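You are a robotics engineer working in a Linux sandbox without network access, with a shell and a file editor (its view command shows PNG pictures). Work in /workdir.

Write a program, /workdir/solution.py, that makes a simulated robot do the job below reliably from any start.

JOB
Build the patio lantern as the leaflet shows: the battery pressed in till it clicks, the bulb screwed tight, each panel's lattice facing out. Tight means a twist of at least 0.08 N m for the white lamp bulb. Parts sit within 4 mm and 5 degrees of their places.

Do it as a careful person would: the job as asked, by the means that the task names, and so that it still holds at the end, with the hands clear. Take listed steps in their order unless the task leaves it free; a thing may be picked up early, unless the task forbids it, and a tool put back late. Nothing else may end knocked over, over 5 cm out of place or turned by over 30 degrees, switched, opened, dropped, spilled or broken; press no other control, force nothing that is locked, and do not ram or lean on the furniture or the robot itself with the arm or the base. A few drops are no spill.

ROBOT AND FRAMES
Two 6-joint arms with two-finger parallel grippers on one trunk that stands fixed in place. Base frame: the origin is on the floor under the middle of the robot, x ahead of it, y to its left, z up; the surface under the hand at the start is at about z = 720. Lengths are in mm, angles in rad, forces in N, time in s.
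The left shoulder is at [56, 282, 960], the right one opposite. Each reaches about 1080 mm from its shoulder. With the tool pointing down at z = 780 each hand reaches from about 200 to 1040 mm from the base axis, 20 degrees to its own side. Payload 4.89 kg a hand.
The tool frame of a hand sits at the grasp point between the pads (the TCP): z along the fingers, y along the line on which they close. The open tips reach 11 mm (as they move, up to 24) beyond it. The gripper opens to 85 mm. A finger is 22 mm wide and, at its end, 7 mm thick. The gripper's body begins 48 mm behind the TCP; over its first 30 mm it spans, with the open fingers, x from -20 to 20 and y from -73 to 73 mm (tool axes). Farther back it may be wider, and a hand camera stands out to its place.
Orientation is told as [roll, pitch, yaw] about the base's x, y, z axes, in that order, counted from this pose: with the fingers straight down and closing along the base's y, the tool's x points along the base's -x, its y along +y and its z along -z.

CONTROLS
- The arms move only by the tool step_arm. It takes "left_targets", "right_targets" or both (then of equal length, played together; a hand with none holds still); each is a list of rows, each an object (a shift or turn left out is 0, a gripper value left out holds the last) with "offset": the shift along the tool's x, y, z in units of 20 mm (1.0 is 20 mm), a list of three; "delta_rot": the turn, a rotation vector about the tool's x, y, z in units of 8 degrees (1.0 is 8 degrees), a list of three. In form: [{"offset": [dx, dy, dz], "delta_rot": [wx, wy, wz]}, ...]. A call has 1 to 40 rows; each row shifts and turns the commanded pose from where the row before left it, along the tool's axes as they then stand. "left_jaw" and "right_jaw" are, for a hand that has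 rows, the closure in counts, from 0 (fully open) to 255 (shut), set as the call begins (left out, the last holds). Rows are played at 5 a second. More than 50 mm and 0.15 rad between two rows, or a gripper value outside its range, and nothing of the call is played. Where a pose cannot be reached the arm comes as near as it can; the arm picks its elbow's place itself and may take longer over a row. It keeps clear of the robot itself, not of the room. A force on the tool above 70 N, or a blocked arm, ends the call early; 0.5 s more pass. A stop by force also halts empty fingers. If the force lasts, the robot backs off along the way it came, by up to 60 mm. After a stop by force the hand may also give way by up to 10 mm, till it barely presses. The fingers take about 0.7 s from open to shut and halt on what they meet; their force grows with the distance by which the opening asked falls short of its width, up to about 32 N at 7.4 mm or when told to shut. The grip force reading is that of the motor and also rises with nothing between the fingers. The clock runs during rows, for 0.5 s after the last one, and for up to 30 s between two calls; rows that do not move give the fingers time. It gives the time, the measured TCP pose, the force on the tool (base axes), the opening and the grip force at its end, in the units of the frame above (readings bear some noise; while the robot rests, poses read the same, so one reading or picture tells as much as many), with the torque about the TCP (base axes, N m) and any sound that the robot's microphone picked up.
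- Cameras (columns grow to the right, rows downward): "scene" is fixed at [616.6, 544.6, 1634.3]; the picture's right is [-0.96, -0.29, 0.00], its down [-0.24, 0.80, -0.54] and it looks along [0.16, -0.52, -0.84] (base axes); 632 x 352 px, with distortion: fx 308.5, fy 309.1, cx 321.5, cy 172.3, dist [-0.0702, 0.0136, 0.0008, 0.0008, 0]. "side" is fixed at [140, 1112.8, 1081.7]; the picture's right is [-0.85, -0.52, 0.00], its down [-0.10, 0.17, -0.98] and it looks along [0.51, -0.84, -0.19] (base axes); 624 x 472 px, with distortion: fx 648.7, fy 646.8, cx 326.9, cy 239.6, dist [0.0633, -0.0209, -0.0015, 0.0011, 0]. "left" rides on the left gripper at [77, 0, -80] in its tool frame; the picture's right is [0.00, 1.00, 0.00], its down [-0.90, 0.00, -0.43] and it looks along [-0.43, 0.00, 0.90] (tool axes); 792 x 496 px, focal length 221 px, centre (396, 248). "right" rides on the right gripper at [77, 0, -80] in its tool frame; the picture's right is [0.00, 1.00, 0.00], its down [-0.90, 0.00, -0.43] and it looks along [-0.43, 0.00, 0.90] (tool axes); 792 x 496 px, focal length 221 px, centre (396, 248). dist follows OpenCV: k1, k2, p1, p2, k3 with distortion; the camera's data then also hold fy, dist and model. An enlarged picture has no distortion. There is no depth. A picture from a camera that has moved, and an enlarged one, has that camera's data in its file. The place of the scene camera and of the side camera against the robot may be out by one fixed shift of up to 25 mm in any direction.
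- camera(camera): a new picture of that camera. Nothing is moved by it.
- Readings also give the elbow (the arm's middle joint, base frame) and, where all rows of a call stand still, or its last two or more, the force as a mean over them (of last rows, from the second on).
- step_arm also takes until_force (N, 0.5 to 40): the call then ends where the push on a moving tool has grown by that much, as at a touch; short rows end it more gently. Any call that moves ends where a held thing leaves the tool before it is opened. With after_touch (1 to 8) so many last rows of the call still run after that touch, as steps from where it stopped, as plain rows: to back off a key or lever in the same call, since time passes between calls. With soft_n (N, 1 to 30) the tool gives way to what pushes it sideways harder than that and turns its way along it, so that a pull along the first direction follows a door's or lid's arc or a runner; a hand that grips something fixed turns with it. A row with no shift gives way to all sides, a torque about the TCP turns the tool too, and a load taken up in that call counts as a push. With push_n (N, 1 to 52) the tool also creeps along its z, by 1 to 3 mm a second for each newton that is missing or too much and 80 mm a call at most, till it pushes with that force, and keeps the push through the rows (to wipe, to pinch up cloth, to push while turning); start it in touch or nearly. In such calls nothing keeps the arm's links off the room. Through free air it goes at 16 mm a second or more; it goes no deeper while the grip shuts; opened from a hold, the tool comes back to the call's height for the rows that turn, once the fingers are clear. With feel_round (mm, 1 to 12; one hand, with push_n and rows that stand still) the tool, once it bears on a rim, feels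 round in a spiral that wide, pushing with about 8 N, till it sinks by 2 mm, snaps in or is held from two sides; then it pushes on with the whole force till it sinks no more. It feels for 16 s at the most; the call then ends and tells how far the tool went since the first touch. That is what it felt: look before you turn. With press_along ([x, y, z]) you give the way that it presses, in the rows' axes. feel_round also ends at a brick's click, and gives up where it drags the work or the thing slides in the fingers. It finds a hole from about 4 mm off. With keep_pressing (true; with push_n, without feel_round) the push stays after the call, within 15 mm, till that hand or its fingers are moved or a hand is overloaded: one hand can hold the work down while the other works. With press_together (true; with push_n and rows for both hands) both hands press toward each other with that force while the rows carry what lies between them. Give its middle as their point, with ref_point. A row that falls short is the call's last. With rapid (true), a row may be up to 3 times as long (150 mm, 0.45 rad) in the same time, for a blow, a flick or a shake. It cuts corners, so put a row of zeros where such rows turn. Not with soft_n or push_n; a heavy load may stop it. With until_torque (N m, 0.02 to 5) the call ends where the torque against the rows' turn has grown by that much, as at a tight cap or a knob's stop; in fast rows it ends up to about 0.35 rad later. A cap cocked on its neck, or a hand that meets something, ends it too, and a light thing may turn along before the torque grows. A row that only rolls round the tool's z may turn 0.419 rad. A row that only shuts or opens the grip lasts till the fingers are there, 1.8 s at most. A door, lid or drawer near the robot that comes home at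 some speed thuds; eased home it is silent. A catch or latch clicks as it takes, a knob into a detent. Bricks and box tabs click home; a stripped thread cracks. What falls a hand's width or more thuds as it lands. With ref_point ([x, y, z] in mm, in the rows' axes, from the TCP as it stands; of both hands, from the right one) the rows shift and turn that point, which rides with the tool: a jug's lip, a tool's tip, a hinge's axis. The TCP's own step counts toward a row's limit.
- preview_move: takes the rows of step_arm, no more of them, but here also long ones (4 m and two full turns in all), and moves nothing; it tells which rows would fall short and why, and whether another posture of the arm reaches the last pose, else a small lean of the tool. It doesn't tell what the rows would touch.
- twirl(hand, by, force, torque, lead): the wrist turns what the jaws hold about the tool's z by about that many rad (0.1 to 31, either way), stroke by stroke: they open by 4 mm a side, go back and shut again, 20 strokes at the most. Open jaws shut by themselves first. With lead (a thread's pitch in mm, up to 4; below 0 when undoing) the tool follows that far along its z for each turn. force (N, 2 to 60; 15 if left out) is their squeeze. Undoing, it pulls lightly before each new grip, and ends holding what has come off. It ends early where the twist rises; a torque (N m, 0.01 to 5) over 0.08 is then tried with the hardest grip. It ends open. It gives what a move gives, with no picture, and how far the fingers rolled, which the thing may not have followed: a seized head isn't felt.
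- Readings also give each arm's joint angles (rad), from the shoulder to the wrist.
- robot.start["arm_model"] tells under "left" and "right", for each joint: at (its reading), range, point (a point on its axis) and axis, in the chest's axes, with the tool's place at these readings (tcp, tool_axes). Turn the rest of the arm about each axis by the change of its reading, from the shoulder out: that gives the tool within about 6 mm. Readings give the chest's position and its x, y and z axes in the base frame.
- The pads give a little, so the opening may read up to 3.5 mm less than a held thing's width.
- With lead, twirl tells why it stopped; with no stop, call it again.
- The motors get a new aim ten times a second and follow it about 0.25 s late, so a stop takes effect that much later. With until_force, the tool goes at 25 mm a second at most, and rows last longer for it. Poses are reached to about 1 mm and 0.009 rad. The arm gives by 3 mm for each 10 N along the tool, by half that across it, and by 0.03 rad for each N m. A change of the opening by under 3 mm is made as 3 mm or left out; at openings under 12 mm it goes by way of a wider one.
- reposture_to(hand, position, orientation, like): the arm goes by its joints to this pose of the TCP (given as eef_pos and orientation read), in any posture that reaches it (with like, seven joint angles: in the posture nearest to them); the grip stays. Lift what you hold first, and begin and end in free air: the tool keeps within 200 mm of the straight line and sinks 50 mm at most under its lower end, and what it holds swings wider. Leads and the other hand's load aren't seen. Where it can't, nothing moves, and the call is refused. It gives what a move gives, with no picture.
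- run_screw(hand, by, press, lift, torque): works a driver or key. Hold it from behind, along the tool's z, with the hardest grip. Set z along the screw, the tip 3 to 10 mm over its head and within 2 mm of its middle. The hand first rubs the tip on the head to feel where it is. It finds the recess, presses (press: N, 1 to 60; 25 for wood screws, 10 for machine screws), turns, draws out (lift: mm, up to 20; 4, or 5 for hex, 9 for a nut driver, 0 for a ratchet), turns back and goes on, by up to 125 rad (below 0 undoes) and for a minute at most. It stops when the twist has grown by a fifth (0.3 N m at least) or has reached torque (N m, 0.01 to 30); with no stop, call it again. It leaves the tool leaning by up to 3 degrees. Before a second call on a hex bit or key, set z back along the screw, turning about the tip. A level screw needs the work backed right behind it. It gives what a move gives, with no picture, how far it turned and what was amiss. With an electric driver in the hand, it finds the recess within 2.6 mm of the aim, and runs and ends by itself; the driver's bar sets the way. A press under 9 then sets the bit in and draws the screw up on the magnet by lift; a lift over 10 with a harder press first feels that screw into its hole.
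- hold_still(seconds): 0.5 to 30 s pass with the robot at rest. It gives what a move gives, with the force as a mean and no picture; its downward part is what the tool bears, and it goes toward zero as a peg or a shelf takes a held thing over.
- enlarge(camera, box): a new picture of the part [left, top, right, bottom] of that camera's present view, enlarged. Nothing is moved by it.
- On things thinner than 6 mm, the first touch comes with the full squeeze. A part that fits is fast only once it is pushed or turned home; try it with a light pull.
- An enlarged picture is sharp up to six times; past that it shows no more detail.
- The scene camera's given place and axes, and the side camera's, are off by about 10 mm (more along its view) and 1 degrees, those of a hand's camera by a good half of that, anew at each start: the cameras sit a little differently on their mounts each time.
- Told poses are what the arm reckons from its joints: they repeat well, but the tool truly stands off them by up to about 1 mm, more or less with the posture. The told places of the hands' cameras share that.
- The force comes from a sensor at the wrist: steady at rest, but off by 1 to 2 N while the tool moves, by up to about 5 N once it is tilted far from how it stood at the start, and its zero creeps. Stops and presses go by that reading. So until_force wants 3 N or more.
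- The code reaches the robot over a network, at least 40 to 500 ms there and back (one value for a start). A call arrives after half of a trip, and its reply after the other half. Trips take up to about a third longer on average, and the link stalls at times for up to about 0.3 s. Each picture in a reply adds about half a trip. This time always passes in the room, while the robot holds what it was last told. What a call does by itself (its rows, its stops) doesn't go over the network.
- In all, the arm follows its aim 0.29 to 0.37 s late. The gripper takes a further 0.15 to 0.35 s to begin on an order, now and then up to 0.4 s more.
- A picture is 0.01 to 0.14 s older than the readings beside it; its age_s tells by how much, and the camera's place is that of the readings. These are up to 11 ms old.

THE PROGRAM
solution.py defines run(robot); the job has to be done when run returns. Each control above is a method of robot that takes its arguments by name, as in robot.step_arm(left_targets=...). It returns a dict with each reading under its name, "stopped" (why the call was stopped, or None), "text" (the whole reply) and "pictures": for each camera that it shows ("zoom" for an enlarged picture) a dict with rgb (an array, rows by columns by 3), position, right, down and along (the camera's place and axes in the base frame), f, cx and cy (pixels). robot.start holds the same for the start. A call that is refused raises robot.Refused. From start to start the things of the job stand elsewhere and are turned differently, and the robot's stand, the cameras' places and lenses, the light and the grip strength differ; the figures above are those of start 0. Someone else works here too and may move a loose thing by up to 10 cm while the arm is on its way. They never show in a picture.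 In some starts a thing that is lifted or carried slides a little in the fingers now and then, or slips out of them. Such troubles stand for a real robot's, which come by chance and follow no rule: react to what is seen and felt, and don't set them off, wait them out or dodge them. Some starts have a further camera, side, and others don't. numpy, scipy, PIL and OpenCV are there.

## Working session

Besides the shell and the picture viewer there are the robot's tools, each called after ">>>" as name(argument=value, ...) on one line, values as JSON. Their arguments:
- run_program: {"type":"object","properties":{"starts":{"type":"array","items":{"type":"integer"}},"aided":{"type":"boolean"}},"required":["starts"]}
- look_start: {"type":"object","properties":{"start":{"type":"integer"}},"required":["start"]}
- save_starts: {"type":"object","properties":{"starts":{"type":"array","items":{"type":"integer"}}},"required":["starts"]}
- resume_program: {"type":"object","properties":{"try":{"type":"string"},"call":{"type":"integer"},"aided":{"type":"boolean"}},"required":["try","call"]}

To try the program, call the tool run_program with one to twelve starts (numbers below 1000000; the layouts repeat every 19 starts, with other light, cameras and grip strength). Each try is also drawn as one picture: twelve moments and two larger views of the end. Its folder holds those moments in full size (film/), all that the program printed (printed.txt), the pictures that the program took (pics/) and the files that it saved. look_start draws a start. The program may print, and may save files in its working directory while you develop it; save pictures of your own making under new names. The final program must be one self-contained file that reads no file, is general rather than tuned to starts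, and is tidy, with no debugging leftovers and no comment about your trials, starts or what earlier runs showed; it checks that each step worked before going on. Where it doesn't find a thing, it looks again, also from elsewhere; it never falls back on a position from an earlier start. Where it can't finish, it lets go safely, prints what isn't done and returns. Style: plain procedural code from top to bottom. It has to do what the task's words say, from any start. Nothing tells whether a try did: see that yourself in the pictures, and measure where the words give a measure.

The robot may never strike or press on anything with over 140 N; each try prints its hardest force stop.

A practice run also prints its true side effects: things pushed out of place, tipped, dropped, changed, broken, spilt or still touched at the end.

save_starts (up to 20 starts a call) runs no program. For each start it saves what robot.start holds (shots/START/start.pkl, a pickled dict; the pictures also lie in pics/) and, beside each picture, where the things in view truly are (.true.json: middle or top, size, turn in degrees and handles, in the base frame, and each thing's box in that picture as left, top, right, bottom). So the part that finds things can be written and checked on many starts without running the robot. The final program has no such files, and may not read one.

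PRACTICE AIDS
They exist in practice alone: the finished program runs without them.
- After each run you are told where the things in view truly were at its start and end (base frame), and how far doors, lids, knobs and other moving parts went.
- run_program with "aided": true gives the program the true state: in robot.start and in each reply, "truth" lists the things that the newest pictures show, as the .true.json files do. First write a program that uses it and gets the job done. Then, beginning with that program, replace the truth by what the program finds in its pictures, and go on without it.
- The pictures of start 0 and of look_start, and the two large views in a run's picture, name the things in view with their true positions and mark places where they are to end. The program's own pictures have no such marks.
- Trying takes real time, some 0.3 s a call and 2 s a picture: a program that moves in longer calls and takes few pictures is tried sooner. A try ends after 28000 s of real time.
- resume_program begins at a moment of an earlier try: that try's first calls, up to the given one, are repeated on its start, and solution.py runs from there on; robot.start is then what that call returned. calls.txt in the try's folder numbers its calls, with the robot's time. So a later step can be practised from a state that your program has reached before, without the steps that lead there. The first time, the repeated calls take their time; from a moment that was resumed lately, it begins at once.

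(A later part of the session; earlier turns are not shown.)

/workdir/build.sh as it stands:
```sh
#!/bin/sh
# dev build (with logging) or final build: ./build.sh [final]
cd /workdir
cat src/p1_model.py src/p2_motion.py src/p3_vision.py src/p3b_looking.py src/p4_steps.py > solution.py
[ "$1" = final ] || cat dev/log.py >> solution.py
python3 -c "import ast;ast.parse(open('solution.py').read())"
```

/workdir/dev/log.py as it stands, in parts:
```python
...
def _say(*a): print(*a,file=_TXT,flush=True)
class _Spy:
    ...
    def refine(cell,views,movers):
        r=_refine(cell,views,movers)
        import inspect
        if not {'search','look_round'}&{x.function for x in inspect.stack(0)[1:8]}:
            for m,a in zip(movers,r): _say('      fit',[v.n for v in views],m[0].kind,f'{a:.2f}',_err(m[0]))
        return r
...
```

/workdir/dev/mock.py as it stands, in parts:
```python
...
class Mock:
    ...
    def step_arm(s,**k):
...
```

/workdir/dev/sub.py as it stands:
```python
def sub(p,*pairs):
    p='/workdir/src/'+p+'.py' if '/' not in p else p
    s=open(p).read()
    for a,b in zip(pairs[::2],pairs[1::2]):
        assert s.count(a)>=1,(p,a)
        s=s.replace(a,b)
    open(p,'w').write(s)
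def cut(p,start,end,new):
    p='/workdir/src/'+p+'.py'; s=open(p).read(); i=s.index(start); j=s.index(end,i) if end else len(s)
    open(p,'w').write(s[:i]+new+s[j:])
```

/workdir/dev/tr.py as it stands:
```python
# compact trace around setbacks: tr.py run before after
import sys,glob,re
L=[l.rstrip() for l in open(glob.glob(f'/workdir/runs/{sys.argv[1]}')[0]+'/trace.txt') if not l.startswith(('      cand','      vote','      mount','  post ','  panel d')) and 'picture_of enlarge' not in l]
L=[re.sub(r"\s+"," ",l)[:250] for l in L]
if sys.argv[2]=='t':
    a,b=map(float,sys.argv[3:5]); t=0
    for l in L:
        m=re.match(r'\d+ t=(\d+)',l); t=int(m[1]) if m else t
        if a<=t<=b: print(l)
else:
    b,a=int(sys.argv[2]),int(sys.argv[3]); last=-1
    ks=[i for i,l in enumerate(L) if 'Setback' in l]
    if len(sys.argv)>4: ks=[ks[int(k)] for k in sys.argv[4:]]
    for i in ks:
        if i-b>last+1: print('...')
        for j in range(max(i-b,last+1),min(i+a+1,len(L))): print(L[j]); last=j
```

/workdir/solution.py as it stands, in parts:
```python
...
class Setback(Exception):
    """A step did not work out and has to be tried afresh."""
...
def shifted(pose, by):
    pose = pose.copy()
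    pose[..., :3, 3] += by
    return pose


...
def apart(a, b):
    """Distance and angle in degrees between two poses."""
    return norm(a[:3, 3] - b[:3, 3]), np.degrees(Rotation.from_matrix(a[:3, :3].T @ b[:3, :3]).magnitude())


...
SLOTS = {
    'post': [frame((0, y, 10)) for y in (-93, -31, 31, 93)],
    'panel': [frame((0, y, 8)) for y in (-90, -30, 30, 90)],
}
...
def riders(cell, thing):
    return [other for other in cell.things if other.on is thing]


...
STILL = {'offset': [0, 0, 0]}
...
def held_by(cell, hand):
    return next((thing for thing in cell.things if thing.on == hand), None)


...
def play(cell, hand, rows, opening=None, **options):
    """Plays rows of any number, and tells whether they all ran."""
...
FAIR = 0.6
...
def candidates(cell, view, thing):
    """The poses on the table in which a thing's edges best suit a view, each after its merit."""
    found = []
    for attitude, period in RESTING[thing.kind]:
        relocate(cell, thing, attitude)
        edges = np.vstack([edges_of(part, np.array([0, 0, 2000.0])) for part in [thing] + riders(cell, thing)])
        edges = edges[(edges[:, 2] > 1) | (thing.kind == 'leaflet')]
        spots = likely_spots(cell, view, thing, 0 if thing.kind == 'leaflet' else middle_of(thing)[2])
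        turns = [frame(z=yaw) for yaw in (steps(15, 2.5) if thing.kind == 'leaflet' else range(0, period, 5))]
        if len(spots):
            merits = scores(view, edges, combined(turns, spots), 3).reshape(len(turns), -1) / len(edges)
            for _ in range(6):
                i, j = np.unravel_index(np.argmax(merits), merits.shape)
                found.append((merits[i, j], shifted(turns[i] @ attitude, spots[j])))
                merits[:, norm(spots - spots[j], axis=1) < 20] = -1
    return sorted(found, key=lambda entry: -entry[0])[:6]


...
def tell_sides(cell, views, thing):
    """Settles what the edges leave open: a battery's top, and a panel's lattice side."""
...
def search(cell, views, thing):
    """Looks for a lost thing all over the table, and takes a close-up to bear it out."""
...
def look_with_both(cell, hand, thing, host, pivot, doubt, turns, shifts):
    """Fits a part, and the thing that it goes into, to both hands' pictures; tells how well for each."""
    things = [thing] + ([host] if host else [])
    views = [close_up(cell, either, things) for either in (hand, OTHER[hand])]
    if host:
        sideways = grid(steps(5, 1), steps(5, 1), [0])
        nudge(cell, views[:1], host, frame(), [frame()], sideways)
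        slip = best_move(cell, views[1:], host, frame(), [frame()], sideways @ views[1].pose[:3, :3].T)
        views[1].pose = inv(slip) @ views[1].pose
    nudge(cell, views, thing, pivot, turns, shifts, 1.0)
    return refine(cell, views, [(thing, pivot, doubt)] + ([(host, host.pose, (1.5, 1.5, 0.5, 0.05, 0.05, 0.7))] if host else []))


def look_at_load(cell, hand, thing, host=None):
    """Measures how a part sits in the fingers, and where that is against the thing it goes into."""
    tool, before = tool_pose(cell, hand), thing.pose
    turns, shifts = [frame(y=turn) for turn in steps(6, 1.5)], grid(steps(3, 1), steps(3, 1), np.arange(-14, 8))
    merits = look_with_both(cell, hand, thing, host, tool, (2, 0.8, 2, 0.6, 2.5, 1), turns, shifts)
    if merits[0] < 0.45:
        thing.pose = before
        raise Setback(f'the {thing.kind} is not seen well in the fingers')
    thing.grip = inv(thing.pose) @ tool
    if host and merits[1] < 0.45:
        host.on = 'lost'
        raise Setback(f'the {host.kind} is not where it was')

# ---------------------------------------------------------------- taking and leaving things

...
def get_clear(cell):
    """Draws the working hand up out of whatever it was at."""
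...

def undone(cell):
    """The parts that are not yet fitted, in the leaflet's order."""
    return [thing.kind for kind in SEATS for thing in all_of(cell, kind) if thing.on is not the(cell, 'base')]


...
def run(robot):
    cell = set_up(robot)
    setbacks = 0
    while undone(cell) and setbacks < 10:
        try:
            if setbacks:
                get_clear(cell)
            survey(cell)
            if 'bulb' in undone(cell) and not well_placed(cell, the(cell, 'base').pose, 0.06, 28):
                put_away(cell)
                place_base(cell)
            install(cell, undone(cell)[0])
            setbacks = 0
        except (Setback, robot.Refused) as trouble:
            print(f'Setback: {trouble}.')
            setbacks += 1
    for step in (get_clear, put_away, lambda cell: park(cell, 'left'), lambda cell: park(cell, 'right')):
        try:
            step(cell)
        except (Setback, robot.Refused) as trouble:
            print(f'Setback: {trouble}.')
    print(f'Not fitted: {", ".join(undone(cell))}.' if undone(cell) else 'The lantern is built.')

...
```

```bash
cd /workdir && python3 dev/tr.py 017_start8 4 40 1 | grep -v "^ \(base\|leaflet\|panel\|roof\|battery\|bulb\) \|mount\|settle" | cut -c1-190;  python3 dev/tr.py 017_start8 3 18 2 | grep -v "^ \(base\|leaflet\|panel\|roof\|battery\|bulb\) \|mount\|settle" | cut -c1-190; grep -h "left the tool" runs/0*/trace.txt | sed -E 's/ +/ /g' | cut -c1-200
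```

```text
...
230 t=593 r reach_for/go/glide 2 [ 859.6 -391.8 911. ] F [0.9 0.6 0.3] o 45.1
231 t=595 r install/pick_up/glide 7 {'until_force': 8} [ 859.7 -392.1 875.4] F [0.4 0.4 0.6] o 45.1
232 t=597 r pick_up/close_on/set_jaws 2 {'right_jaw': 255} [ 859.6 -392.1 875.6] F [0.2 0.1 0.7] o 19.8
233 t=598 r pick_up/go/glide 6 [ 859. -392.5 925.3] F [ 0.4 0. -0.4] o 0.0 HELD post d=[ 0.7 1.1 49.2] tilt=0/0 ['stopped in row 6 (right hand): the held thing left the tool; the commanded p
>>> Setback: the post slipped out of the fingers.
234 t=600 r get_clear/set_jaws 2 {'right_jaw': 195} [ 859.1 -392.7 925.2] F [ 0.6 -0.3 0.1] o 19.8
235 t=602 r get_clear 2 [ 859.2 -392.5 961.3] F [ 0.6 0. -0.2] o 19.8
236 t=610 r look_round/look_round/travel 40 [ 826.5 -482.5 1010.1] F [ 1.5 1.3 -0.6] o 19.8
237 t=613 r look_round/look_round/travel 7 [ 821.7 -495.4 1019.4] F [ 0.8 1.9 -0.1] o 19.8
239 t=618 r look_round/look_round/travel 21 [ 730.9 -392.2 1019.8] F [ 3.2 0.7 -0.7] o 19.8
241 t=623 r look_round/look_round/travel 19 [ 821.5 -288. 1020.3] F [ 1.3 -1.2 -0.7] o 19.8
243 t=629 r look_round/look_round/travel 26 [ 867. -392.3 1059.8] F [1.1 0.1 0. ] o 19.8
 look_round post None [ 860.5 -391.3 729.6] [-0. 0. 10.] d=[ 0.4 -0.2 -0.4] yaw=-0.7 tilt=0.1/0 cpu 5
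246 t=639 r pick_up/reach_for/travel 22 {'right_jaw': 123} [ 860.9 -391.2 937.3] F [ 0.5 0.3 -0.6] o 44.2
247 t=641 r pick_up/reach_for/travel 3 {'until_force': 15} [ 860.8 -391.2 925.8] F [ 0.3 -0.3 0.3] o 44.2
 fit [248] post 0.98 d=[ 0. -0.4 -0.5] yaw=-0.5 tilt=0.1/0
249 t=642 r reach_for/go/glide 2 [ 860.2 -391.5 911.2] F [0.5 0.4 0. ] o 44.2
250 t=645 r install/pick_up/glide 7 {'until_force': 8} [ 860.4 -391.9 875.4] F [ 0.9 0.2 -0.1] o 44.2
251 t=646 r pick_up/close_on/set_jaws 2 {'right_jaw': 255} [ 860.4 -391.8 875.5] F [0.8 0.2 0.2] o 19.8
252 t=648 r pick_up/go/glide 6 [ 860.1 -391.3 926.2] F [ 0.4 0.2 -0.3] o 19.8 HELD post d=[-0.2 0.2 -0.8] tilt=0/0
253 t=650 r insert/carry/travel 4 [ 860. -391.3 1057.2] F [ 0.2 0. -1. ] o 19.8 HELD post d=[-0.4 0.5 -0.8] tilt=0/0
254 t=654 r insert/carry/travel 14 [ 675.8 14.7 1061.1] F [ 0.5 0.2 -0.5] o 19.8 HELD post d=[-0.1 0.3 -0.9] tilt=0/0
255 t=661 r insert/carry/travel 6 {'until_force': 15} [676.3 14.8 917.3] F [0.5 0.7 0. ] o 19.8 HELD post d=[0.4 0.2 1.3] tilt=0/0
 fit [256, 257] post 0.99 d=[1.1 0.1 0. ] yaw=0.0 tilt=0.4/0
 fit [256, 257] base 0.88 d=[0.1 0.4 0.1] yaw=-0.5 tilt=0.1/0
258 t=663 r insert/line_up/glide 4 {'until_force': 5} [674.1 13.5 904. ] F [ 0.8 -0.1 0. ] o 19.8 HELD post d=[ 1.1 -0.3 -0.3] tilt=0/0
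 fit [259, 260] post 0.98 d=[0.9 0.1 0.2] yaw=0.5 tilt=0.4/0
 fit [259, 260] base 0.88 d=[0.4 0.2 0.2] yaw=-0.5 tilt=0.1/0
261 t=665 r insert/line_up/glide 2 {'until_force': 5} [673.8 13.3 903.6] F [0.8 0.1 0.1] o 19.8 HELD post d=[ 1. -0.7 -0.2] tilt=0/0
262 t=668 r insert/lower_in/glide 9 {'until_force': 4} [674.1 13.4 886. ] F [ 0.3 -0.3 -0.2] o 19.8 HELD post d=[0.2 0.2 0.2] tilt=0/0
263 t=670 r insert/lower_in/glide 2 {'until_force': 8} [674.2 13.4 880.9] F [ 1. -0.2 1.8] o 19.8 HELD post d=[0.3 0.3 0.1] tilt=0/0 ["stopped in row 2 (right hand): the force on the tool ch
264 t=671 r install/let_go/set_jaws 2 {'right_jaw': 130} [674.3 13.4 880.9] F [1.1 0.3 0.3] o 41.9
265 t=673 r let_go/go/glide 5 [673.9 13.4 926. ] F [ 0.4 0.3 -0.5] o 41.9
 fit [266, 267] post 1.00 d=[ 0.3 0. -0.4] yaw=0.2 tilt=0.2/0
 fit [266, 267] base 0.94 d=[0.3 0.3 0.1] yaw=-0.6 tilt=0.1/0
268 t=675 r pick_up/reach_for/travel 1 [673.8 13.3 937.4] F [ 0.4 -0.1 -0.3] o 41.9
269 t=679 r pick_up/reach_for/travel 16 {'right_jaw': 123} [ 880.8 -450.2 938.1] F [ 0.1 0.2 -0.4] o 45.1
...
395 t=916 r pick_up/close_on/set_jaws 2 {'right_jaw': 255} [ 638.5 -329.1 778.6] F [ 0. 0.1 -0.2] o 24.0
396 t=918 r pick_up/go/glide 6 [ 638.3 -328.8 828.3] F [ 0.4 0.4 -1.8] o 24.0 HELD roof d=[-0.2 -0.6 -0.4] tilt=0/0
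397 t=919 r insert/carry/travel 4 [ 638. -328.7 972.3] F [0. 0.2 0. ] o 0.0 HELD roof d=[ -0.8 -3.9 193.6] tilt=0/0 ['heard: thud', 'stopped in row 4 (right hand): the held thing left the to
>>> Setback: the roof slipped out of the fingers.
398 t=921 r get_clear/set_jaws 2 {'right_jaw': 195} [ 638.2 -328.8 972.4] F [ 0.2 0.4 -0.4] o 19.8
399 t=922 r get_clear 2 [ 638.2 -328.9 1008.3] F [ 0.1 0.2 -0.6] o 19.8
400 t=926 r look_round/look_round/travel 17 [ 599.6 -432.5 1020.3] F [ 0.7 2.2 -0.2] o 19.8
402 t=931 r look_round/look_round/travel 19 [ 509.3 -328.2 1020.8] F [ 2.5 0.8 -1.3] o 19.8
404 t=936 r look_round/look_round/travel 19 [ 600. -224.3 1020.8] F [ 0.8 -0.8 -1. ] o 19.8
406 t=942 r look_round/look_round/travel 22 [ 665. -328.7 1059.7] F [-0.5 0.1 -0.3] o 19.8
 look_round roof None [ 638.6 -331.8 718.8] [-0. -0. 10.] d=[ 0.6 0.1 -1.2] yaw=-0.2 tilt=0.1/0 cpu 6
409 t=950 r pick_up/reach_for/travel 5 {'right_jaw': 111} [ 638.6 -332.3 935.1] F [ 0.3 0.6 -0.3] o 48.0
410 t=956 r pick_up/reach_for/travel 5 {'until_force': 15} [ 639.2 -332. 826.8] F [ 0.5 -0.2 -0.4] o 48.0
 fit [411] roof 1.00 d=[ 0.7 -0.3 -1.1] yaw=0.1 tilt=0.1/0
29 t=45 l install_next/install/stand_up/transfer/pick_up/go/glide 5 [659.9 392.6 794.2] F [ 0.6 0.4 -0.1] o 36.3 HELD battery d=[32.4 -3.7 38.9] tilt=90/90 ['stopped in row 5 (left hand): the held thi
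87 t=204 l set_down/carry/travel 4 [658.9 391.7 938.8] F [0.7 0.5 0.1] o 49.2 HELD battery d=[ 94.7 3.3 168.7] tilt=90/90 ['stopped in row 4 (left hand): the held thing left the tool; the commanded po
390 t=783 l pick_up/go/glide 7 [925.5 419.7 910.8] F [ 1.2 0.4 -1.4] o 0.0 HELD panel d=[ 2. -77.1 84.5] tilt=83/3 ['stopped in row 7 (left hand): the held thing left the tool; the commanded pose is n
99 t=234 r place_base/drag_base/glide 19 [741.5 24.5 775.7] F [1. 0. 1.3] o 0.0 HELD base d=[-38.6 -10.9 7.8] tilt=0/0 ['stopped in row 19 (right hand): the held thing left the tool; the commanded pos
439 t=943 r park/travel 23 [ 688.8 -336.8 1064. ] F [ 0.9 0. -1.1] o 0.0 HELD roof d=[ 16.2 16. 286. ] tilt=0/3 ['heard: thud, thud', 'stopped in row 13 (right hand): the held thing left the tool; the
62 t=156 r pick_up/go/glide 6 [619.6 -37.8 794.7] F [-0.3 1.2 0.6] o 44.4 HELD battery d=[26.8 0.1 42. ] tilt=90/90 ['stopped in row 6 (right hand): the held thing left the tool; the commanded pose is
233 t=598 r pick_up/go/glide 6 [ 859. -392.5 925.3] F [ 0.4 0. -0.4] o 0.0 HELD post d=[ 0.7 1.1 49.2] tilt=0/0 ['stopped in row 6 (right hand): the held thing left the tool; the commanded pose is now
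397 t=919 r insert/carry/travel 4 [ 638. -328.7 972.3] F [0. 0.2 0. ] o 0.0 HELD roof d=[ -0.8 -3.9 193.6] tilt=0/0 ['heard: thud', 'stopped in row 4 (right hand): the held thing left the tool; the co
```

```bash
cd /workdir && python3 - <<'E'
exec(open('/workdir/dev/sub.py').read())
sub('p3b_looking',
"else range(0, period, 5))]","else range(0, 360 if riders(cell, thing) else period, 5))]",
'''    return refine(cell, views, [(thing, pivot, doubt)] + ([(host, host.pose, (1.5, 1.5, 0.5, 0.05, 0.05, 0.7))] if host else []))
''','''    merits = refine(cell, views, [(thing, pivot, doubt)] + ([(host, host.pose, (1.5, 1.5, 0.5, 0.05, 0.05, 0.7))] if host else []))
    if thing.kind == 'panel' and merits[0] > FAIR:
        tell_sides(cell, views, thing)
    return merits
''',
'''        raise Setback(f'the {host.kind} is not where it was')''','''        raise Setback(f'the {host.kind} is not where it was')
    if apart(before, thing.pose)[1] > 90:
        raise Setback('the lattice faces the other way')''')
sub('p4_steps','''            if setbacks:
                get_clear(cell)
''','''            if setbacks:
                get_clear(cell)
            if setbacks in (3, 6, 9):
                forget(cell)
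''','''def undone(cell):''','''def forget(cell):
    """Has everything that rests on the table looked for afresh."""
    for thing in cell.things:
        if thing.on is None:
            thing.on = 'lost'


def undone(cell):''',
"for step in (get_clear, put_away,","for step in (get_clear, survey, put_away,")
open('dev/drop.py','w').write('''
# ======== dev: rehearsed drops
import os, re as _re
_START=int(_re.search(r'start(\\d+)',os.getcwd())[1]); _PLAN=dict(_DROPS.get(_START,{})); _PICKS={}; _ARMED=[None]; _rng=np.random.default_rng(_START)
_close_on=close_on
def close_on(cell,hand,thing,grip):
    _close_on(cell,hand,thing,grip)
    key=thing.kind if thing.kind not in SLOTS else thing.number
    _PICKS[key]=_PICKS.get(key,0)+1; _ARMED[0]=None; todo=_PLAN.get(thing.kind,[])
    if todo and (thing.kind not in SLOTS or _PICKS[key]==1):
        when=todo.pop(0)
        if when: _ARMED[0]=(thing,when,cell.aim[hand][:3,3].copy())
_follow=follow
def follow(cell,hand,path,opening=None,rest=0,**o):
    a=_ARMED[0]
    if a and held_by(cell,hand) is a[0]:
        thing,when,at=a; rise=path[:,2,3]-at[2]; far=norm(path[:,:2,3]-at[:2],axis=1); k=None
        if when>1 and rise[-1]>=when and rise[0]<when:
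            k=int(np.argmax(rise>=when)); t=(when-rise[k-1])/(rise[k]-rise[k-1]); path=np.vstack([path[:k],shifted(path[k],(t-1)*(path[k,:3,3]-path[k-1,:3,3]))[None]])
        elif when<=1 and abs(far[-1]-far[0])>60:
            k=max(1,int(round(when*(len(path)-1)))); path=path[:k+1]
        if k:
            _ARMED[0]=None; _follow(cell,hand,path); _say('>>> DROP',thing.kind,when)
            cell.robot.step_arm(**{hand+'_targets':[STILL]*3,hand+'_jaw':int(255*(1-min(thing.width+9,85)/85))})
            return play(cell,hand,[STILL]*4,0)
    return _follow(cell,hand,path,opening,rest,**o)
''')
open('dev/drops.txt','w').write('''
_DROPS={13:{'panel':[35,45,35,45]},14:{'panel':[45,30,60,40]},15:{'panel':[60,40,45,50]},16:{'panel':[50,60,30,40]},17:{'panel':[100,0,90,0]},18:{'panel':[.5,0,.3,0]},7:{'panel':[0,.6,0,1]},
0:{'battery':[0,50],'bulb':[50,0,50],'post':[40,60,100,.5],'roof':[60]},19+1:{'battery':[100,0,.5],'bulb':[0,50],'post':[60,45,0,1],'roof':[.4]},19+2:{'battery':[0,1],'bulb':[0,100],'post':[50,.4,80,0],'roof':[1]},
19+3:{'bulb':[0,1],'post':[70,50,.7,35]},19+4:{'battery':[.5],'bulb':[.5],'post':[100,0,60,60]}}
''')
s=open('build.sh').read().replace('''cat dev/log.py >> solution.py''','''cat dev/log.py >> solution.py
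[ "$1" = drops ] && cat dev/drops.txt dev/drop.py >> solution.py''')
open('build.sh','w').write(s)
E
./build.sh drops
```

```text
(no output)
```

>>> run_program(starts=[13,14,15,16,17,18,7,0,20,21,22,23], aided=true)

```text
start 13: the program ran to its end; ended at 1213 s after 485 calls; force stops 0; side effects: lantern panel2 on the floor; picture: runs/018_start13/film.png
truly, at the start (base frame, mm): lantern base middle [829.0, -26.0, 743.0], turned -118.0 degrees; grooved post middle [975.0, -198.0, 808.0], turned -117.0 degrees; grooved post middle [947.0, -254.0, 808.0], turned -117.0 degrees; grooved post middle [918.0, -309.0, 808.0], turned -117.0 degrees; grooved post middle [890.0, -364.0, 808.0], turned -117.0 degrees; lattice panel middle [890.0, 353.0, 797.0], turned -12.0 degrees; lattice panel middle [877.0, 295.0, 797.0], turned -12.0 degrees; lattice panel middle [865.0, 236.0, 797.0], turned -12.0 degrees; lattice panel middle [852.0, 177.0, 797.0], turned -12.0 degrees; lantern roof middle [726.0, -271.0, 748.0], turned -97.0 degrees; green battery pack middle [669.0, 293.0, 731.0], turned 101.0 degrees; white lamp bulb middle [643.0, 117.0, 738.0], turned -135.0 degrees; panel holder middle [872.0, 269.0, 734.0], turned -12.0 degrees; post holder middle [933.0, -281.0, 737.0], turned -27.0 degrees
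truly, at the end (base frame, mm): lantern base middle [742.0, 15.0, 743.0], turned -125.0 degrees; grooved post middle [823.0, 30.0, 812.0], turned -125.0 degrees; grooved post middle [756.0, -66.0, 812.0], turned -125.0 degrees; grooved post middle [727.0, 96.0, 812.0], turned -125.0 degrees; grooved post middle [661.0, 1.0, 812.0], turned -35.0 degrees; lattice panel middle [889.0, 352.0, 797.0], turned -12.0 degrees; lattice panel middle [877.0, 293.0, 797.0], turned -12.0 degrees; lattice panel middle [288.0, -61.0, 27.0], turned -104.0 degrees; lattice panel middle [851.0, 173.0, 797.0], turned -12.0 degrees; lantern roof middle [727.0, -271.0, 748.0], turned -97.0 degrees; green battery pack middle [715.0, 33.0, 752.0], turned 55.0 degrees; white lamp bulb middle [752.0, 8.0, 793.0], turned 58.0 degrees
Setback: the panel slipped out of the fingers.
Setback: the panel cannot be got hold of.
Setback: the panel cannot be got hold of.
Setback: the panel cannot be got hold of.
Setback: the panel could not be lined up.
Setback: the panel does not go in.
Setback: the left hand was stopped on its way.
Setback: the left hand was stopped on its way.
Setback: the panel slipped out of the fingers.
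Setback: the left hand was stopped on its way.
Setback: the left hand was stopped on its way.
Not fitted: panel, panel, panel, panel, roof.

start 14: the program ran to its end; ended at 1319 s after 626 calls; force stops 0; side effects: lantern panel1 is still touched; picture: runs/018_start14/film.png
truly, at the start (base frame, mm): lantern base middle [696.0, 22.0, 743.0], turned -13.0 degrees; grooved post middle [800.0, -166.0, 808.0], turned -110.0 degrees; grooved post middle [778.0, -224.0, 808.0], turned -110.0 degrees; grooved post middle [757.0, -282.0, 808.0], turned -110.0 degrees; grooved post middle [735.0, -340.0, 808.0], turned -110.0 degrees; lattice panel middle [768.0, 385.0, 797.0], turned -20.0 degrees; lattice panel middle [748.0, 329.0, 797.0], turned -20.0 degrees; lattice panel middle [728.0, 272.0, 797.0], turned -20.0 degrees; lattice panel middle [708.0, 216.0, 797.0], turned -20.0 degrees; lantern roof middle [559.0, -254.0, 748.0], turned 125.0 degrees; green battery pack middle [540.0, 300.0, 731.0], turned 87.0 degrees; white lamp bulb middle [529.0, 416.0, 738.0], turned -81.0 degrees; post holder middle [767.0, -253.0, 737.0], turned -20.0 degrees; panel holder middle [739.0, 304.0, 734.0], turned -20.0 degrees
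truly, at the end (base frame, mm): lantern base middle [695.0, 21.0, 743.0], turned -13.0 degrees; grooved post middle [765.0, 65.0, 812.0], turned 167.0 degrees; grooved post middle [739.0, -48.0, 812.0], turned 167.0 degrees; grooved post middle [651.0, 91.0, 812.0], turned 167.0 degrees; grooved post middle [625.0, -22.0, 812.0], turned -103.0 degrees; lattice panel middle [769.0, 382.0, 797.0], turned -21.0 degrees; lattice panel middle [510.0, 501.0, 1019.0], turned -45.0 degrees; lattice panel middle [708.0, 78.0, 819.0], turned 167.0 degrees; lattice panel middle [752.0, 9.0, 819.0], turned 77.0 degrees; lantern roof middle [559.0, -254.0, 748.0], turned 125.0 degrees; green battery pack middle [688.0, -10.0, 752.0], turned 167.0 degrees; white lamp bulb middle [698.0, 33.0, 793.0], turned 3.0 degrees
Setback: the battery slipped out of the fingers.
Setback: the panel slipped out of the fingers.
Setback: the panel does not keep still.
Setback: the panel slipped out of the fingers.
Setback: the panel does not go in.
Setback: the panel does not go in.
Setback: the left hand was stopped on its way.
Setback: the left hand was stopped on its way.
Setback: the left hand was stopped on its way.
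Setback: the left hand was stopped on its way.
Setback: the left hand was stopped on its way.
Setback: the left hand was stopped on its way.
Setback: the left hand was stopped on its way.
Setback: the left hand was stopped on its way.
Setback: the panel does not go in.
Not fitted: panel, panel, roof.

start 15: the program ran to its end; ended at 1762 s after 679 calls; force stops 0; side effects: none; picture: runs/018_start15/film.png
truly, at the start (base frame, mm): lantern base middle [772.0, -74.0, 743.0], turned -172.0 degrees; grooved post middle [850.0, -278.0, 808.0], turned -88.0 degrees; grooved post middle [853.0, -339.0, 808.0], turned -88.0 degrees; grooved post middle [855.0, -401.0, 808.0], turned -88.0 degrees; grooved post middle [858.0, -463.0, 808.0], turned -88.0 degrees; lattice panel middle [893.0, 249.0, 797.0], turned -30.0 degrees; lattice panel middle [863.0, 197.0, 797.0], turned -30.0 degrees; lattice panel middle [833.0, 145.0, 797.0], turned -30.0 degrees; lattice panel middle [804.0, 93.0, 797.0], turned -30.0 degrees; lantern roof middle [632.0, -320.0, 748.0], turned 177.0 degrees; green battery pack middle [576.0, 217.0, 731.0], turned 93.0 degrees; white lamp bulb middle [637.0, -106.0, 738.0], turned -10.0 degrees; panel holder middle [850.0, 175.0, 734.0], turned -30.0 degrees; post holder middle [854.0, -370.0, 737.0], turned 2.0 degrees
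truly, at the end (base frame, mm): lantern base middle [717.0, -70.0, 743.0], turned -173.0 degrees; grooved post middle [782.0, -121.0, 812.0], turned 7.0 degrees; grooved post middle [768.0, -5.0, 812.0], turned 7.0 degrees; grooved post middle [667.0, -135.0, 812.0], turned 6.0 degrees; grooved post middle [652.0, -19.0, 812.0], turned -83.0 degrees; lattice panel middle [710.0, -11.0, 819.0], turned 7.0 degrees; lattice panel middle [859.0, 196.0, 797.0], turned -25.0 degrees; lattice panel middle [724.0, -128.0, 819.0], turned 7.0 degrees; lattice panel middle [774.0, -63.0, 819.0], turned 97.0 degrees; lantern roof middle [632.0, -320.0, 748.0], turned 177.0 degrees; green battery pack middle [713.0, -38.0, 753.0], turned -173.0 degrees; white lamp bulb middle [718.0, -82.0, 793.0], turned 109.0 degrees
Setback: the panel slipped out of the fingers.
Setback: the fingers met something on the way to the panel.
Setback: the panel cannot be got hold of.
Setback: the panel cannot be got hold of.
Setback: the panel slipped out of the fingers.
Setback: the panel slipped out of the fingers.
Setback: the panel holder is not where it was.
Setback: the panel slipped out of the fingers.
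Setback: the panel is not where it was.
Setback: the panel cannot be got hold of.
Setback: the panel cannot be got hold of.
Setback: the panel cannot be got hold of.
Setback: the panel cannot be got hold of.
Setback: the panel cannot be got hold of.
Setback: the panel cannot be got hold of.
Setback: the panel cannot be got hold of.
Setback: the panel cannot be got hold of.
Setback: the panel cannot be got hold of.
Setback: the panel cannot be got hold of.
Not fitted: panel, roof.

start 16: the program ran to its end; ended at 1107 s after 434 calls; force stops 0; side effects: none; picture: runs/018_start16/film.png
truly, at the start (base frame, mm): lantern base middle [804.0, -84.0, 743.0], turned -87.0 degrees; grooved post middle [971.0, -249.0, 808.0], turned -109.0 degrees; grooved post middle [950.0, -308.0, 808.0], turned -109.0 degrees; grooved post middle [930.0, -366.0, 808.0], turned -109.0 degrees; grooved post middle [910.0, -425.0, 808.0], turned -109.0 degrees; lattice panel middle [823.0, 275.0, 797.0], turned 19.0 degrees; lattice panel middle [843.0, 219.0, 797.0], turned 19.0 degrees; lattice panel middle [863.0, 162.0, 797.0], turned 19.0 degrees; lattice panel middle [883.0, 105.0, 797.0], turned 19.0 degrees; lantern roof middle [739.0, -356.0, 748.0], turned 93.0 degrees; green battery pack middle [701.0, 144.0, 731.0], turned 107.0 degrees; white lamp bulb middle [602.0, 16.0, 738.0], turned 154.0 degrees; panel holder middle [851.0, 194.0, 734.0], turned 19.0 degrees; post holder middle [940.0, -337.0, 737.0], turned -19.0 degrees
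truly, at the end (base frame, mm): lantern base middle [710.0, -47.0, 743.0], turned -83.0 degrees; grooved post middle [774.0, -98.0, 812.0], turned -84.0 degrees; grooved post middle [762.0, 17.0, 812.0], turned -174.0 degrees; grooved post middle [659.0, -111.0, 812.0], turned -174.0 degrees; grooved post middle [646.0, 4.0, 812.0], turned -83.0 degrees; lattice panel middle [824.0, 273.0, 797.0], turned 19.0 degrees; lattice panel middle [842.0, 228.0, 797.0], turned 19.0 degrees; lattice panel middle [894.0, 82.0, 755.0], turned 17.0 degrees; lattice panel middle [910.0, 24.0, 737.0], turned 19.0 degrees; lantern roof middle [739.0, -356.0, 748.0], turned 93.0 degrees; green battery pack middle [679.0, -51.0, 752.0], turned 96.0 degrees; white lamp bulb middle [722.0, -46.0, 793.0], turned 26.0 degrees
Setback: the panel slipped out of the fingers.
Setback: the panel cannot be got hold of.
Setback: the panel cannot be got hold of.
Setback: the panel cannot be got hold of.
Setback: the panel slipped out of the fingers.
Setback: the panel cannot be got hold of.
Setback: the panel cannot be got hold of.
Setback: the panel cannot be got hold of.
Setback: the panel slipped out of the fingers.
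Setback: the panel cannot be got hold of.
Not fitted: panel, panel, panel, panel, roof.

start 17: the program ran to its end; ended at 1067 s after 519 calls; force stops 0; side effects: none; picture: runs/018_start17/film.png
truly, at the start (base frame, mm): lantern base middle [845.0, -20.0, 743.0], turned -6.0 degrees; grooved post middle [891.0, -185.0, 808.0], turned -70.0 degrees; grooved post middle [913.0, -243.0, 808.0], turned -70.0 degrees; grooved post middle [934.0, -301.0, 808.0], turned -70.0 degrees; grooved post middle [956.0, -360.0, 808.0], turned -70.0 degrees; lattice panel middle [878.0, 394.0, 797.0], turned -15.0 degrees; lattice panel middle [863.0, 336.0, 797.0], turned -15.0 degrees; lattice panel middle [847.0, 278.0, 797.0], turned -15.0 degrees; lattice panel middle [831.0, 221.0, 797.0], turned -15.0 degrees; lantern roof middle [704.0, -333.0, 748.0], turned 24.0 degrees; green battery pack middle [623.0, 161.0, 731.0], turned 1.0 degrees; white lamp bulb middle [631.0, 57.0, 738.0], turned 129.0 degrees; post holder middle [923.0, -272.0, 737.0], turned 20.0 degrees
truly, at the end (base frame, mm): lantern base middle [771.0, -7.0, 743.0], turned 2.0 degrees; grooved post middle [831.0, -63.0, 812.0], turned 3.0 degrees; grooved post middle [827.0, 53.0, 812.0], turned 2.0 degrees; grooved post middle [715.0, -67.0, 812.0], turned 2.0 degrees; grooved post middle [711.0, 49.0, 812.0], turned -88.0 degrees; lattice panel middle [713.0, -10.0, 819.0], turned -88.0 degrees; lattice panel middle [768.0, 51.0, 820.0], turned -178.0 degrees; lattice panel middle [774.0, -65.0, 819.0], turned 2.0 degrees; lattice panel middle [829.0, -5.0, 819.0], turned 92.0 degrees; lantern roof middle [772.0, -8.0, 907.0], turned 2.0 degrees; green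 battery pack middle [772.0, -39.0, 752.0], turned -178.0 degrees; white lamp bulb middle [771.0, 5.0, 793.0], turned 59.0 degrees
Setback: the panel slipped out of the fingers.
Setback: the panel slipped out of the fingers.
Setback: the roof could not be lined up.
The lantern is built.

start 18: the program ran to its end; ended at 1240 s after 527 calls; force stops 0; side effects: none; picture: runs/018_start18/film.png
truly, at the start (base frame, mm): lantern base middle [790.0, 2.0, 743.0], turned -155.0 degrees; grooved post middle [852.0, -229.0, 808.0], turned -64.0 degrees; grooved post middle [879.0, -284.0, 808.0], turned -64.0 degrees; grooved post middle [906.0, -340.0, 808.0], turned -64.0 degrees; grooved post middle [933.0, -396.0, 808.0], turned -64.0 degrees; lattice panel middle [834.0, 370.0, 797.0], turned 11.0 degrees; lattice panel middle [846.0, 311.0, 797.0], turned 11.0 degrees; lattice panel middle [857.0, 252.0, 797.0], turned 11.0 degrees; lattice panel middle [868.0, 193.0, 797.0], turned 11.0 degrees; lantern roof middle [683.0, -308.0, 748.0], turned -109.0 degrees; green battery pack middle [621.0, 231.0, 731.0], turned 156.0 degrees; white lamp bulb middle [622.0, 18.0, 738.0], turned -150.0 degrees; panel holder middle [851.0, 286.0, 734.0], turned 11.0 degrees; post holder middle [893.0, -312.0, 737.0], turned 26.0 degrees
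truly, at the end (base frame, mm): lantern base middle [790.0, 2.0, 743.0], turned -156.0 degrees; grooved post middle [866.0, -28.0, 812.0], turned 23.0 degrees; grooved post middle [820.0, 78.0, 812.0], turned 23.0 degrees; grooved post middle [760.0, -74.0, 812.0], turned 24.0 degrees; grooved post middle [714.0, 32.0, 812.0], turned -66.0 degrees; lattice panel middle [737.0, -21.0, 819.0], turned -66.0 degrees; lattice panel middle [767.0, 56.0, 819.0], turned -157.0 degrees; lattice panel middle [813.0, -50.0, 819.0], turned 23.0 degrees; lattice panel middle [844.0, 25.0, 819.0], turned 113.0 degrees; lantern roof middle [790.0, 1.0, 907.0], turned -67.0 degrees; green battery pack middle [777.0, 32.0, 752.0], turned -157.0 degrees; white lamp bulb middle [795.0, -9.0, 793.0], turned -4.0 degrees
Setback: there is no clear way for the panel.
Setback: the panel slipped out of the fingers.
Setback: the roof is not where it was.
The lantern is built.

start 7: the program ran to its end; ended at 1398 s after 604 calls; force stops 0; side effects: none; picture: runs/018_start7/film.png
truly, at the start (base frame, mm): lantern base middle [799.0, 32.0, 743.0], turned 75.0 degrees; grooved post middle [793.0, -128.0, 808.0], turned -89.0 degrees; grooved post middle [795.0, -190.0, 808.0], turned -89.0 degrees; grooved post middle [796.0, -252.0, 808.0], turned -89.0 degrees; grooved post middle [798.0, -314.0, 808.0], turned -89.0 degrees; lattice panel middle [727.0, 389.0, 797.0], turned 15.0 degrees; lattice panel middle [743.0, 331.0, 797.0], turned 15.0 degrees; lattice panel middle [758.0, 273.0, 797.0], turned 15.0 degrees; lattice panel middle [774.0, 215.0, 797.0], turned 15.0 degrees; lantern roof middle [636.0, -300.0, 748.0], turned -103.0 degrees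; green battery pack middle [579.0, 300.0, 731.0], turned -33.0 degrees; white lamp bulb middle [582.0, 420.0, 738.0], turned 61.0 degrees; post holder middle [796.0, -221.0, 737.0], turned 1.0 degrees; panel holder middle [749.0, 306.0, 734.0], turned 15.0 degrees
truly, at the end (base frame, mm): lantern base middle [769.0, 43.0, 743.0], turned 89.0 degrees; grooved post middle [834.0, 96.0, 813.0], turned -1.0 degrees; grooved post middle [830.0, -20.0, 813.0], turned 179.0 degrees; grooved post middle [706.0, 98.0, 814.0], turned 178.0 degrees; grooved post middle [709.0, -13.0, 812.0], turned -92.0 degrees; lattice panel middle [729.0, 392.0, 797.0], turned -165.0 degrees; lattice panel middle [776.0, 93.0, 870.0], turned 180.0 degrees; lattice panel middle [779.0, 143.0, 775.0], turned 159.0 degrees; lattice panel middle [832.0, 37.0, 822.0], turned 88.0 degrees; lantern roof middle [636.0, -300.0, 748.0], turned -103.0 degrees; green battery pack middle [801.0, 42.0, 752.0], turned 89.0 degrees; white lamp bulb middle [757.0, 44.0, 793.0], turned 61.0 degrees
Setback: the bulb could not be lined up.
Setback: the panel slipped out of the fingers.
Setback: the panel cannot be got hold of.
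Setback: the panel cannot be got hold of.
Setback: the panel cannot be got hold of.
Setback: the panel does not sit right.
Setback: the panel cannot be got hold of.
Setback: the panel cannot be got hold of.
Setback: the panel cannot be got hold of.
Setback: the panel slipped out of the fingers.
Setback: the panel does not go in.
Not fitted: panel, panel, panel, roof.

start 0: the program ran to its end; ended at 767 s after 233 calls; force stops 0; side effects: none; picture: runs/018_start0/film.png
truly, at the start (base frame, mm): lantern base middle [859.0, 39.0, 743.0], turned -154.0 degrees; grooved post middle [924.0, -146.0, 808.0], turned -98.0 degrees; grooved post middle [915.0, -208.0, 808.0], turned -98.0 degrees; grooved post middle [906.0, -269.0, 808.0], turned -98.0 degrees; grooved post middle [897.0, -330.0, 808.0], turned -98.0 degrees; lattice panel middle [929.0, 429.0, 797.0], turned -21.0 degrees; lattice panel middle [908.0, 373.0, 797.0], turned -21.0 degrees; lattice panel middle [886.0, 316.0, 797.0], turned -21.0 degrees; lattice panel middle [865.0, 260.0, 797.0], turned -21.0 degrees; lantern roof middle [689.0, -293.0, 748.0], turned 5.0 degrees; green battery pack middle [652.0, 397.0, 731.0], turned 61.0 degrees; white lamp bulb middle [627.0, 47.0, 738.0], turned -59.0 degrees; post holder middle [910.0, -238.0, 737.0], turned -8.0 degrees; panel holder middle [898.0, 348.0, 734.0], turned -21.0 degrees
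truly, at the end (base frame, mm): lantern base middle [802.0, 54.0, 743.0], turned -150.0 degrees; grooved post middle [924.0, -146.0, 808.0], turned -98.0 degrees; grooved post middle [915.0, -208.0, 808.0], turned -98.0 degrees; grooved post middle [906.0, -269.0, 808.0], turned -98.0 degrees; grooved post middle [897.0, -330.0, 808.0], turned -98.0 degrees; lattice panel middle [929.0, 429.0, 797.0], turned -21.0 degrees; lattice panel middle [908.0, 373.0, 797.0], turned -21.0 degrees; lattice panel middle [886.0, 316.0, 797.0], turned -21.0 degrees; lattice panel middle [865.0, 260.0, 797.0], turned -21.0 degrees; lantern roof middle [689.0, -293.0, 748.0], turned 5.0 degrees; green battery pack middle [786.0, 82.0, 752.0], turned 30.0 degrees; white lamp bulb middle [629.0, 42.0, 737.0], turned -63.0 degrees
Setback: the battery slipped out of the fingers.
Setback: the battery is not where it was.
Setback: the bulb slipped out of the fingers.
Setback: there is no place for the base from which the lantern can be built.
Setback: there is no place for the base from which the lantern can be built.
Setback: there is no place for the base from which the lantern can be built.
Setback: there is no place for the base from which the lantern can be built.
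Setback: there is no place for the base from which the lantern can be built.
Setback: there is no place for the base from which the lantern can be built.
Setback: there is no place for the base from which the lantern can be built.
Setback: there is no place for the base from which the lantern can be built.
Setback: there is no place for the base from which the lantern can be built.
Not fitted: bulb, post, post, post, post, panel, panel, panel, panel, roof.

start 20: the program ran to its end; ended at 625 s after 162 calls; force stops 0; side effects: none; picture: runs/018_start20/film.png
truly, at the start (base frame, mm): lantern base middle [711.0, 26.0, 743.0], turned 26.0 degrees; grooved post middle [888.0, -105.0, 808.0], turned -85.0 degrees; grooved post middle [894.0, -166.0, 808.0], turned -85.0 degrees; grooved post middle [899.0, -228.0, 808.0], turned -85.0 degrees; grooved post middle [905.0, -290.0, 808.0], turned -85.0 degrees; lattice panel middle [912.0, 309.0, 797.0], turned 0.0 degrees; lattice panel middle [912.0, 249.0, 797.0], turned 0.0 degrees; lattice panel middle [911.0, 189.0, 797.0], turned 0.0 degrees; lattice panel middle [911.0, 129.0, 797.0], turned 0.0 degrees; lantern roof middle [707.0, -349.0, 748.0], turned 106.0 degrees; green battery pack middle [661.0, 282.0, 731.0], turned -152.0 degrees; white lamp bulb middle [767.0, 482.0, 738.0], turned 110.0 degrees; post holder middle [897.0, -197.0, 737.0], turned 5.0 degrees; panel holder middle [911.0, 223.0, 734.0], turned 0.0 degrees
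truly, at the end (base frame, mm): lantern base middle [711.0, 26.0, 743.0], turned 26.0 degrees; grooved post middle [888.0, -105.0, 808.0], turned -85.0 degrees; grooved post middle [894.0, -166.0, 808.0], turned -85.0 degrees; grooved post middle [899.0, -228.0, 808.0], turned -85.0 degrees; grooved post middle [905.0, -290.0, 808.0], turned -85.0 degrees; lattice panel middle [912.0, 309.0, 797.0], turned 0.0 degrees; lattice panel middle [912.0, 249.0, 797.0], turned 0.0 degrees; lattice panel middle [911.0, 189.0, 797.0], turned 0.0 degrees; lattice panel middle [911.0, 129.0, 797.0], turned 0.0 degrees; lantern roof middle [707.0, -349.0, 748.0], turned 106.0 degrees; green battery pack middle [664.0, 273.0, 731.0], turned -174.0 degrees; white lamp bulb middle [767.0, 482.0, 738.0], turned 110.0 degrees
Setback: the battery slipped out of the fingers.
Setback: there is no place for the base from which the lantern can be built.
Setback: there is no place for the base from which the lantern can be built.
Setback: there is no place for the base from which the lantern can be built.
Setback: there is no place for the base from which the lantern can be built.
Setback: there is no place for the base from which the lantern can be built.
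Setback: there is no place for the base from which the lantern can be built.
Setback: there is no place for the base from which the lantern can be built.
Setback: there is no place for the base from which the lantern can be built.
Setback: there is no place for the base from which the lantern can be built.
Not fitted: battery, bulb, post, post, post, post, panel, panel, panel, panel, roof.

start 21: the program ran to its end; ended at 859 s after 236 calls; force stops 0; side effects: none; picture: runs/018_start21/film.png
truly, at the start (base frame, mm): lantern base middle [770.0, 17.0, 743.0], turned -91.0 degrees; grooved post middle [926.0, -168.0, 808.0], turned -83.0 degrees; grooved post middle [934.0, -230.0, 808.0], turned -83.0 degrees; grooved post middle [942.0, -291.0, 808.0], turned -83.0 degrees; grooved post middle [950.0, -353.0, 808.0], turned -83.0 degrees; lattice panel middle [908.0, 364.0, 797.0], turned -21.0 degrees; lattice panel middle [886.0, 308.0, 797.0], turned -21.0 degrees; lattice panel middle [864.0, 252.0, 797.0], turned -21.0 degrees; lattice panel middle [842.0, 196.0, 797.0], turned -21.0 degrees; lantern roof middle [742.0, -308.0, 748.0], turned -60.0 degrees; green battery pack middle [626.0, -42.0, 731.0], turned -123.0 degrees; white lamp bulb middle [928.0, 35.0, 738.0], turned -106.0 degrees
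truly, at the end (base frame, mm): lantern base middle [758.0, 32.0, 743.0], turned -93.0 degrees; grooved post middle [926.0, -168.0, 808.0], turned -83.0 degrees; grooved post middle [934.0, -230.0, 808.0], turned -83.0 degrees; grooved post middle [942.0, -291.0, 808.0], turned -83.0 degrees; grooved post middle [950.0, -353.0, 808.0], turned -83.0 degrees; lattice panel middle [908.0, 364.0, 797.0], turned -21.0 degrees; lattice panel middle [886.0, 308.0, 797.0], turned -21.0 degrees; lattice panel middle [864.0, 252.0, 797.0], turned -21.0 degrees; lattice panel middle [842.0, 196.0, 797.0], turned -21.0 degrees; lantern roof middle [760.0, -242.0, 748.0], turned -56.0 degrees; green battery pack middle [731.0, 34.0, 757.0], turned -93.0 degrees; white lamp bulb middle [928.0, 35.0, 738.0], turned -106.0 degrees
Setback: the battery slipped out of the fingers.
Setback: the battery is not where it was.
Setback: there is no place for the base from which the lantern can be built.
Setback: there is no place for the base from which the lantern can be built.
Setback: there is no place for the base from which the lantern can be built.
Setback: there is no place for the base from which the lantern can be built.
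Setback: there is no place for the base from which the lantern can be built.
Setback: there is no place for the base from which the lantern can be built.
Setback: there is no place for the base from which the lantern can be built.
Setback: there is no place for the base from which the lantern can be built.
Not fitted: battery, bulb, post, post, post, post, panel, panel, panel, panel, roof.

start 22: the program ran to its end; ended at 1366 s after 498 calls; force stops 0; side effects: none; picture: runs/018_start22/film.png
truly, at the start (base frame, mm): lantern base middle [754.0, 47.0, 743.0], turned 86.0 degrees; grooved post middle [857.0, -158.0, 808.0], turned -81.0 degrees; grooved post middle [867.0, -220.0, 808.0], turned -81.0 degrees; grooved post middle [876.0, -281.0, 808.0], turned -81.0 degrees; grooved post middle [885.0, -342.0, 808.0], turned -81.0 degrees; lattice panel middle [880.0, 432.0, 797.0], turned -4.0 degrees; lattice panel middle [876.0, 372.0, 797.0], turned -4.0 degrees; lattice panel middle [872.0, 312.0, 797.0], turned -4.0 degrees; lattice panel middle [868.0, 252.0, 797.0], turned -4.0 degrees; lantern roof middle [675.0, -254.0, 748.0], turned -112.0 degrees; green battery pack middle [705.0, 482.0, 731.0], turned -21.0 degrees; white lamp bulb middle [745.0, 398.0, 738.0], turned -50.0 degrees; post holder middle [871.0, -250.0, 737.0], turned 9.0 degrees
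truly, at the end (base frame, mm): lantern base middle [753.0, 34.0, 743.0], turned 89.0 degrees; grooved post middle [812.0, 91.0, 812.0], turned 179.0 degrees; grooved post middle [810.0, -25.0, 812.0], turned -1.0 degrees; grooved post middle [696.0, 93.0, 812.0], turned -1.0 degrees; grooved post middle [694.0, -23.0, 812.0], turned -91.0 degrees; lattice panel middle [695.0, 35.0, 820.0], turned -90.0 degrees; lattice panel middle [752.0, -25.0, 819.0], turned -1.0 degrees; lattice panel middle [754.0, 91.0, 819.0], turned 179.0 degrees; lattice panel middle [811.0, 32.0, 820.0], turned 89.0 degrees; lantern roof middle [753.0, 33.0, 907.0], turned -91.0 degrees; green battery pack middle [785.0, 34.0, 752.0], turned 90.0 degrees; white lamp bulb middle [741.0, 34.0, 793.0], turned 82.0 degrees
Setback: the post slipped out of the fingers.
Setback: the post slipped out of the fingers.
Setback: the post slipped out of the fingers.
Setback: the post slipped out of the fingers.
The lantern is built.

start 23: the program ran to its end; ended at 828 s after 273 calls; force stops 0; side effects: lantern lamp on the floor; picture: runs/018_start23/film.png
truly, at the start (base frame, mm): lantern base middle [738.0, -57.0, 743.0], turned -50.0 degrees; grooved post middle [854.0, -225.0, 808.0], turned -96.0 degrees; grooved post middle [847.0, -286.0, 808.0], turned -96.0 degrees; grooved post middle [840.0, -348.0, 808.0], turned -96.0 degrees; grooved post middle [833.0, -410.0, 808.0], turned -96.0 degrees; lattice panel middle [764.0, 353.0, 797.0], turned -22.0 degrees; lattice panel middle [741.0, 297.0, 797.0], turned -22.0 degrees; lattice panel middle [719.0, 242.0, 797.0], turned -22.0 degrees; lattice panel middle [696.0, 186.0, 797.0], turned -22.0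 degrees; lantern roof middle [666.0, -390.0, 748.0], turned -28.0 degrees; green battery pack middle [561.0, 281.0, 731.0], turned -29.0 degrees; white lamp bulb middle [683.0, 104.0, 738.0], turned 72.0 degrees; post holder middle [843.0, -317.0, 737.0], turned -6.0 degrees; panel holder middle [731.0, 273.0, 734.0], turned -22.0 degrees
truly, at the end (base frame, mm): lantern base middle [711.0, -45.0, 743.0], turned -47.0 degrees; grooved post middle [854.0, -225.0, 808.0], turned -96.0 degrees; grooved post middle [847.0, -286.0, 808.0], turned -96.0 degrees; grooved post middle [840.0, -348.0, 808.0], turned -96.0 degrees; grooved post middle [833.0, -410.0, 808.0], turned -96.0 degrees; lattice panel middle [764.0, 353.0, 797.0], turned -22.0 degrees; lattice panel middle [740.0, 294.0, 797.0], turned -22.0 degrees; lattice panel middle [719.0, 242.0, 797.0], turned -22.0 degrees; lattice panel middle [696.0, 186.0, 797.0], turned -22.0 degrees; lantern roof middle [666.0, -390.0, 748.0], turned -28.0 degrees; green battery pack middle [538.0, 303.0, 731.0], turned -95.0 degrees; white lamp bulb middle [92.0, 545.0, 17.0], turned -127.0 degrees
Setback: the bulb slipped out of the fingers.
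Setback: the bulb cannot be seen anywhere.
Setback: the battery slipped out of the fingers.
Setback: the battery could not be stood up.
Setback: the battery could not be stood up.
Setback: the battery could not be stood up.
Setback: there is no place for the base from which the lantern can be built.
Setback: there is no place for the base from which the lantern can be built.
Setback: there is no place for the base from which the lantern can be built.
Setback: there is no place for the base from which the lantern can be built.
Not fitted: battery, bulb, post, post, post, post, panel, panel, panel, panel, roof.
```

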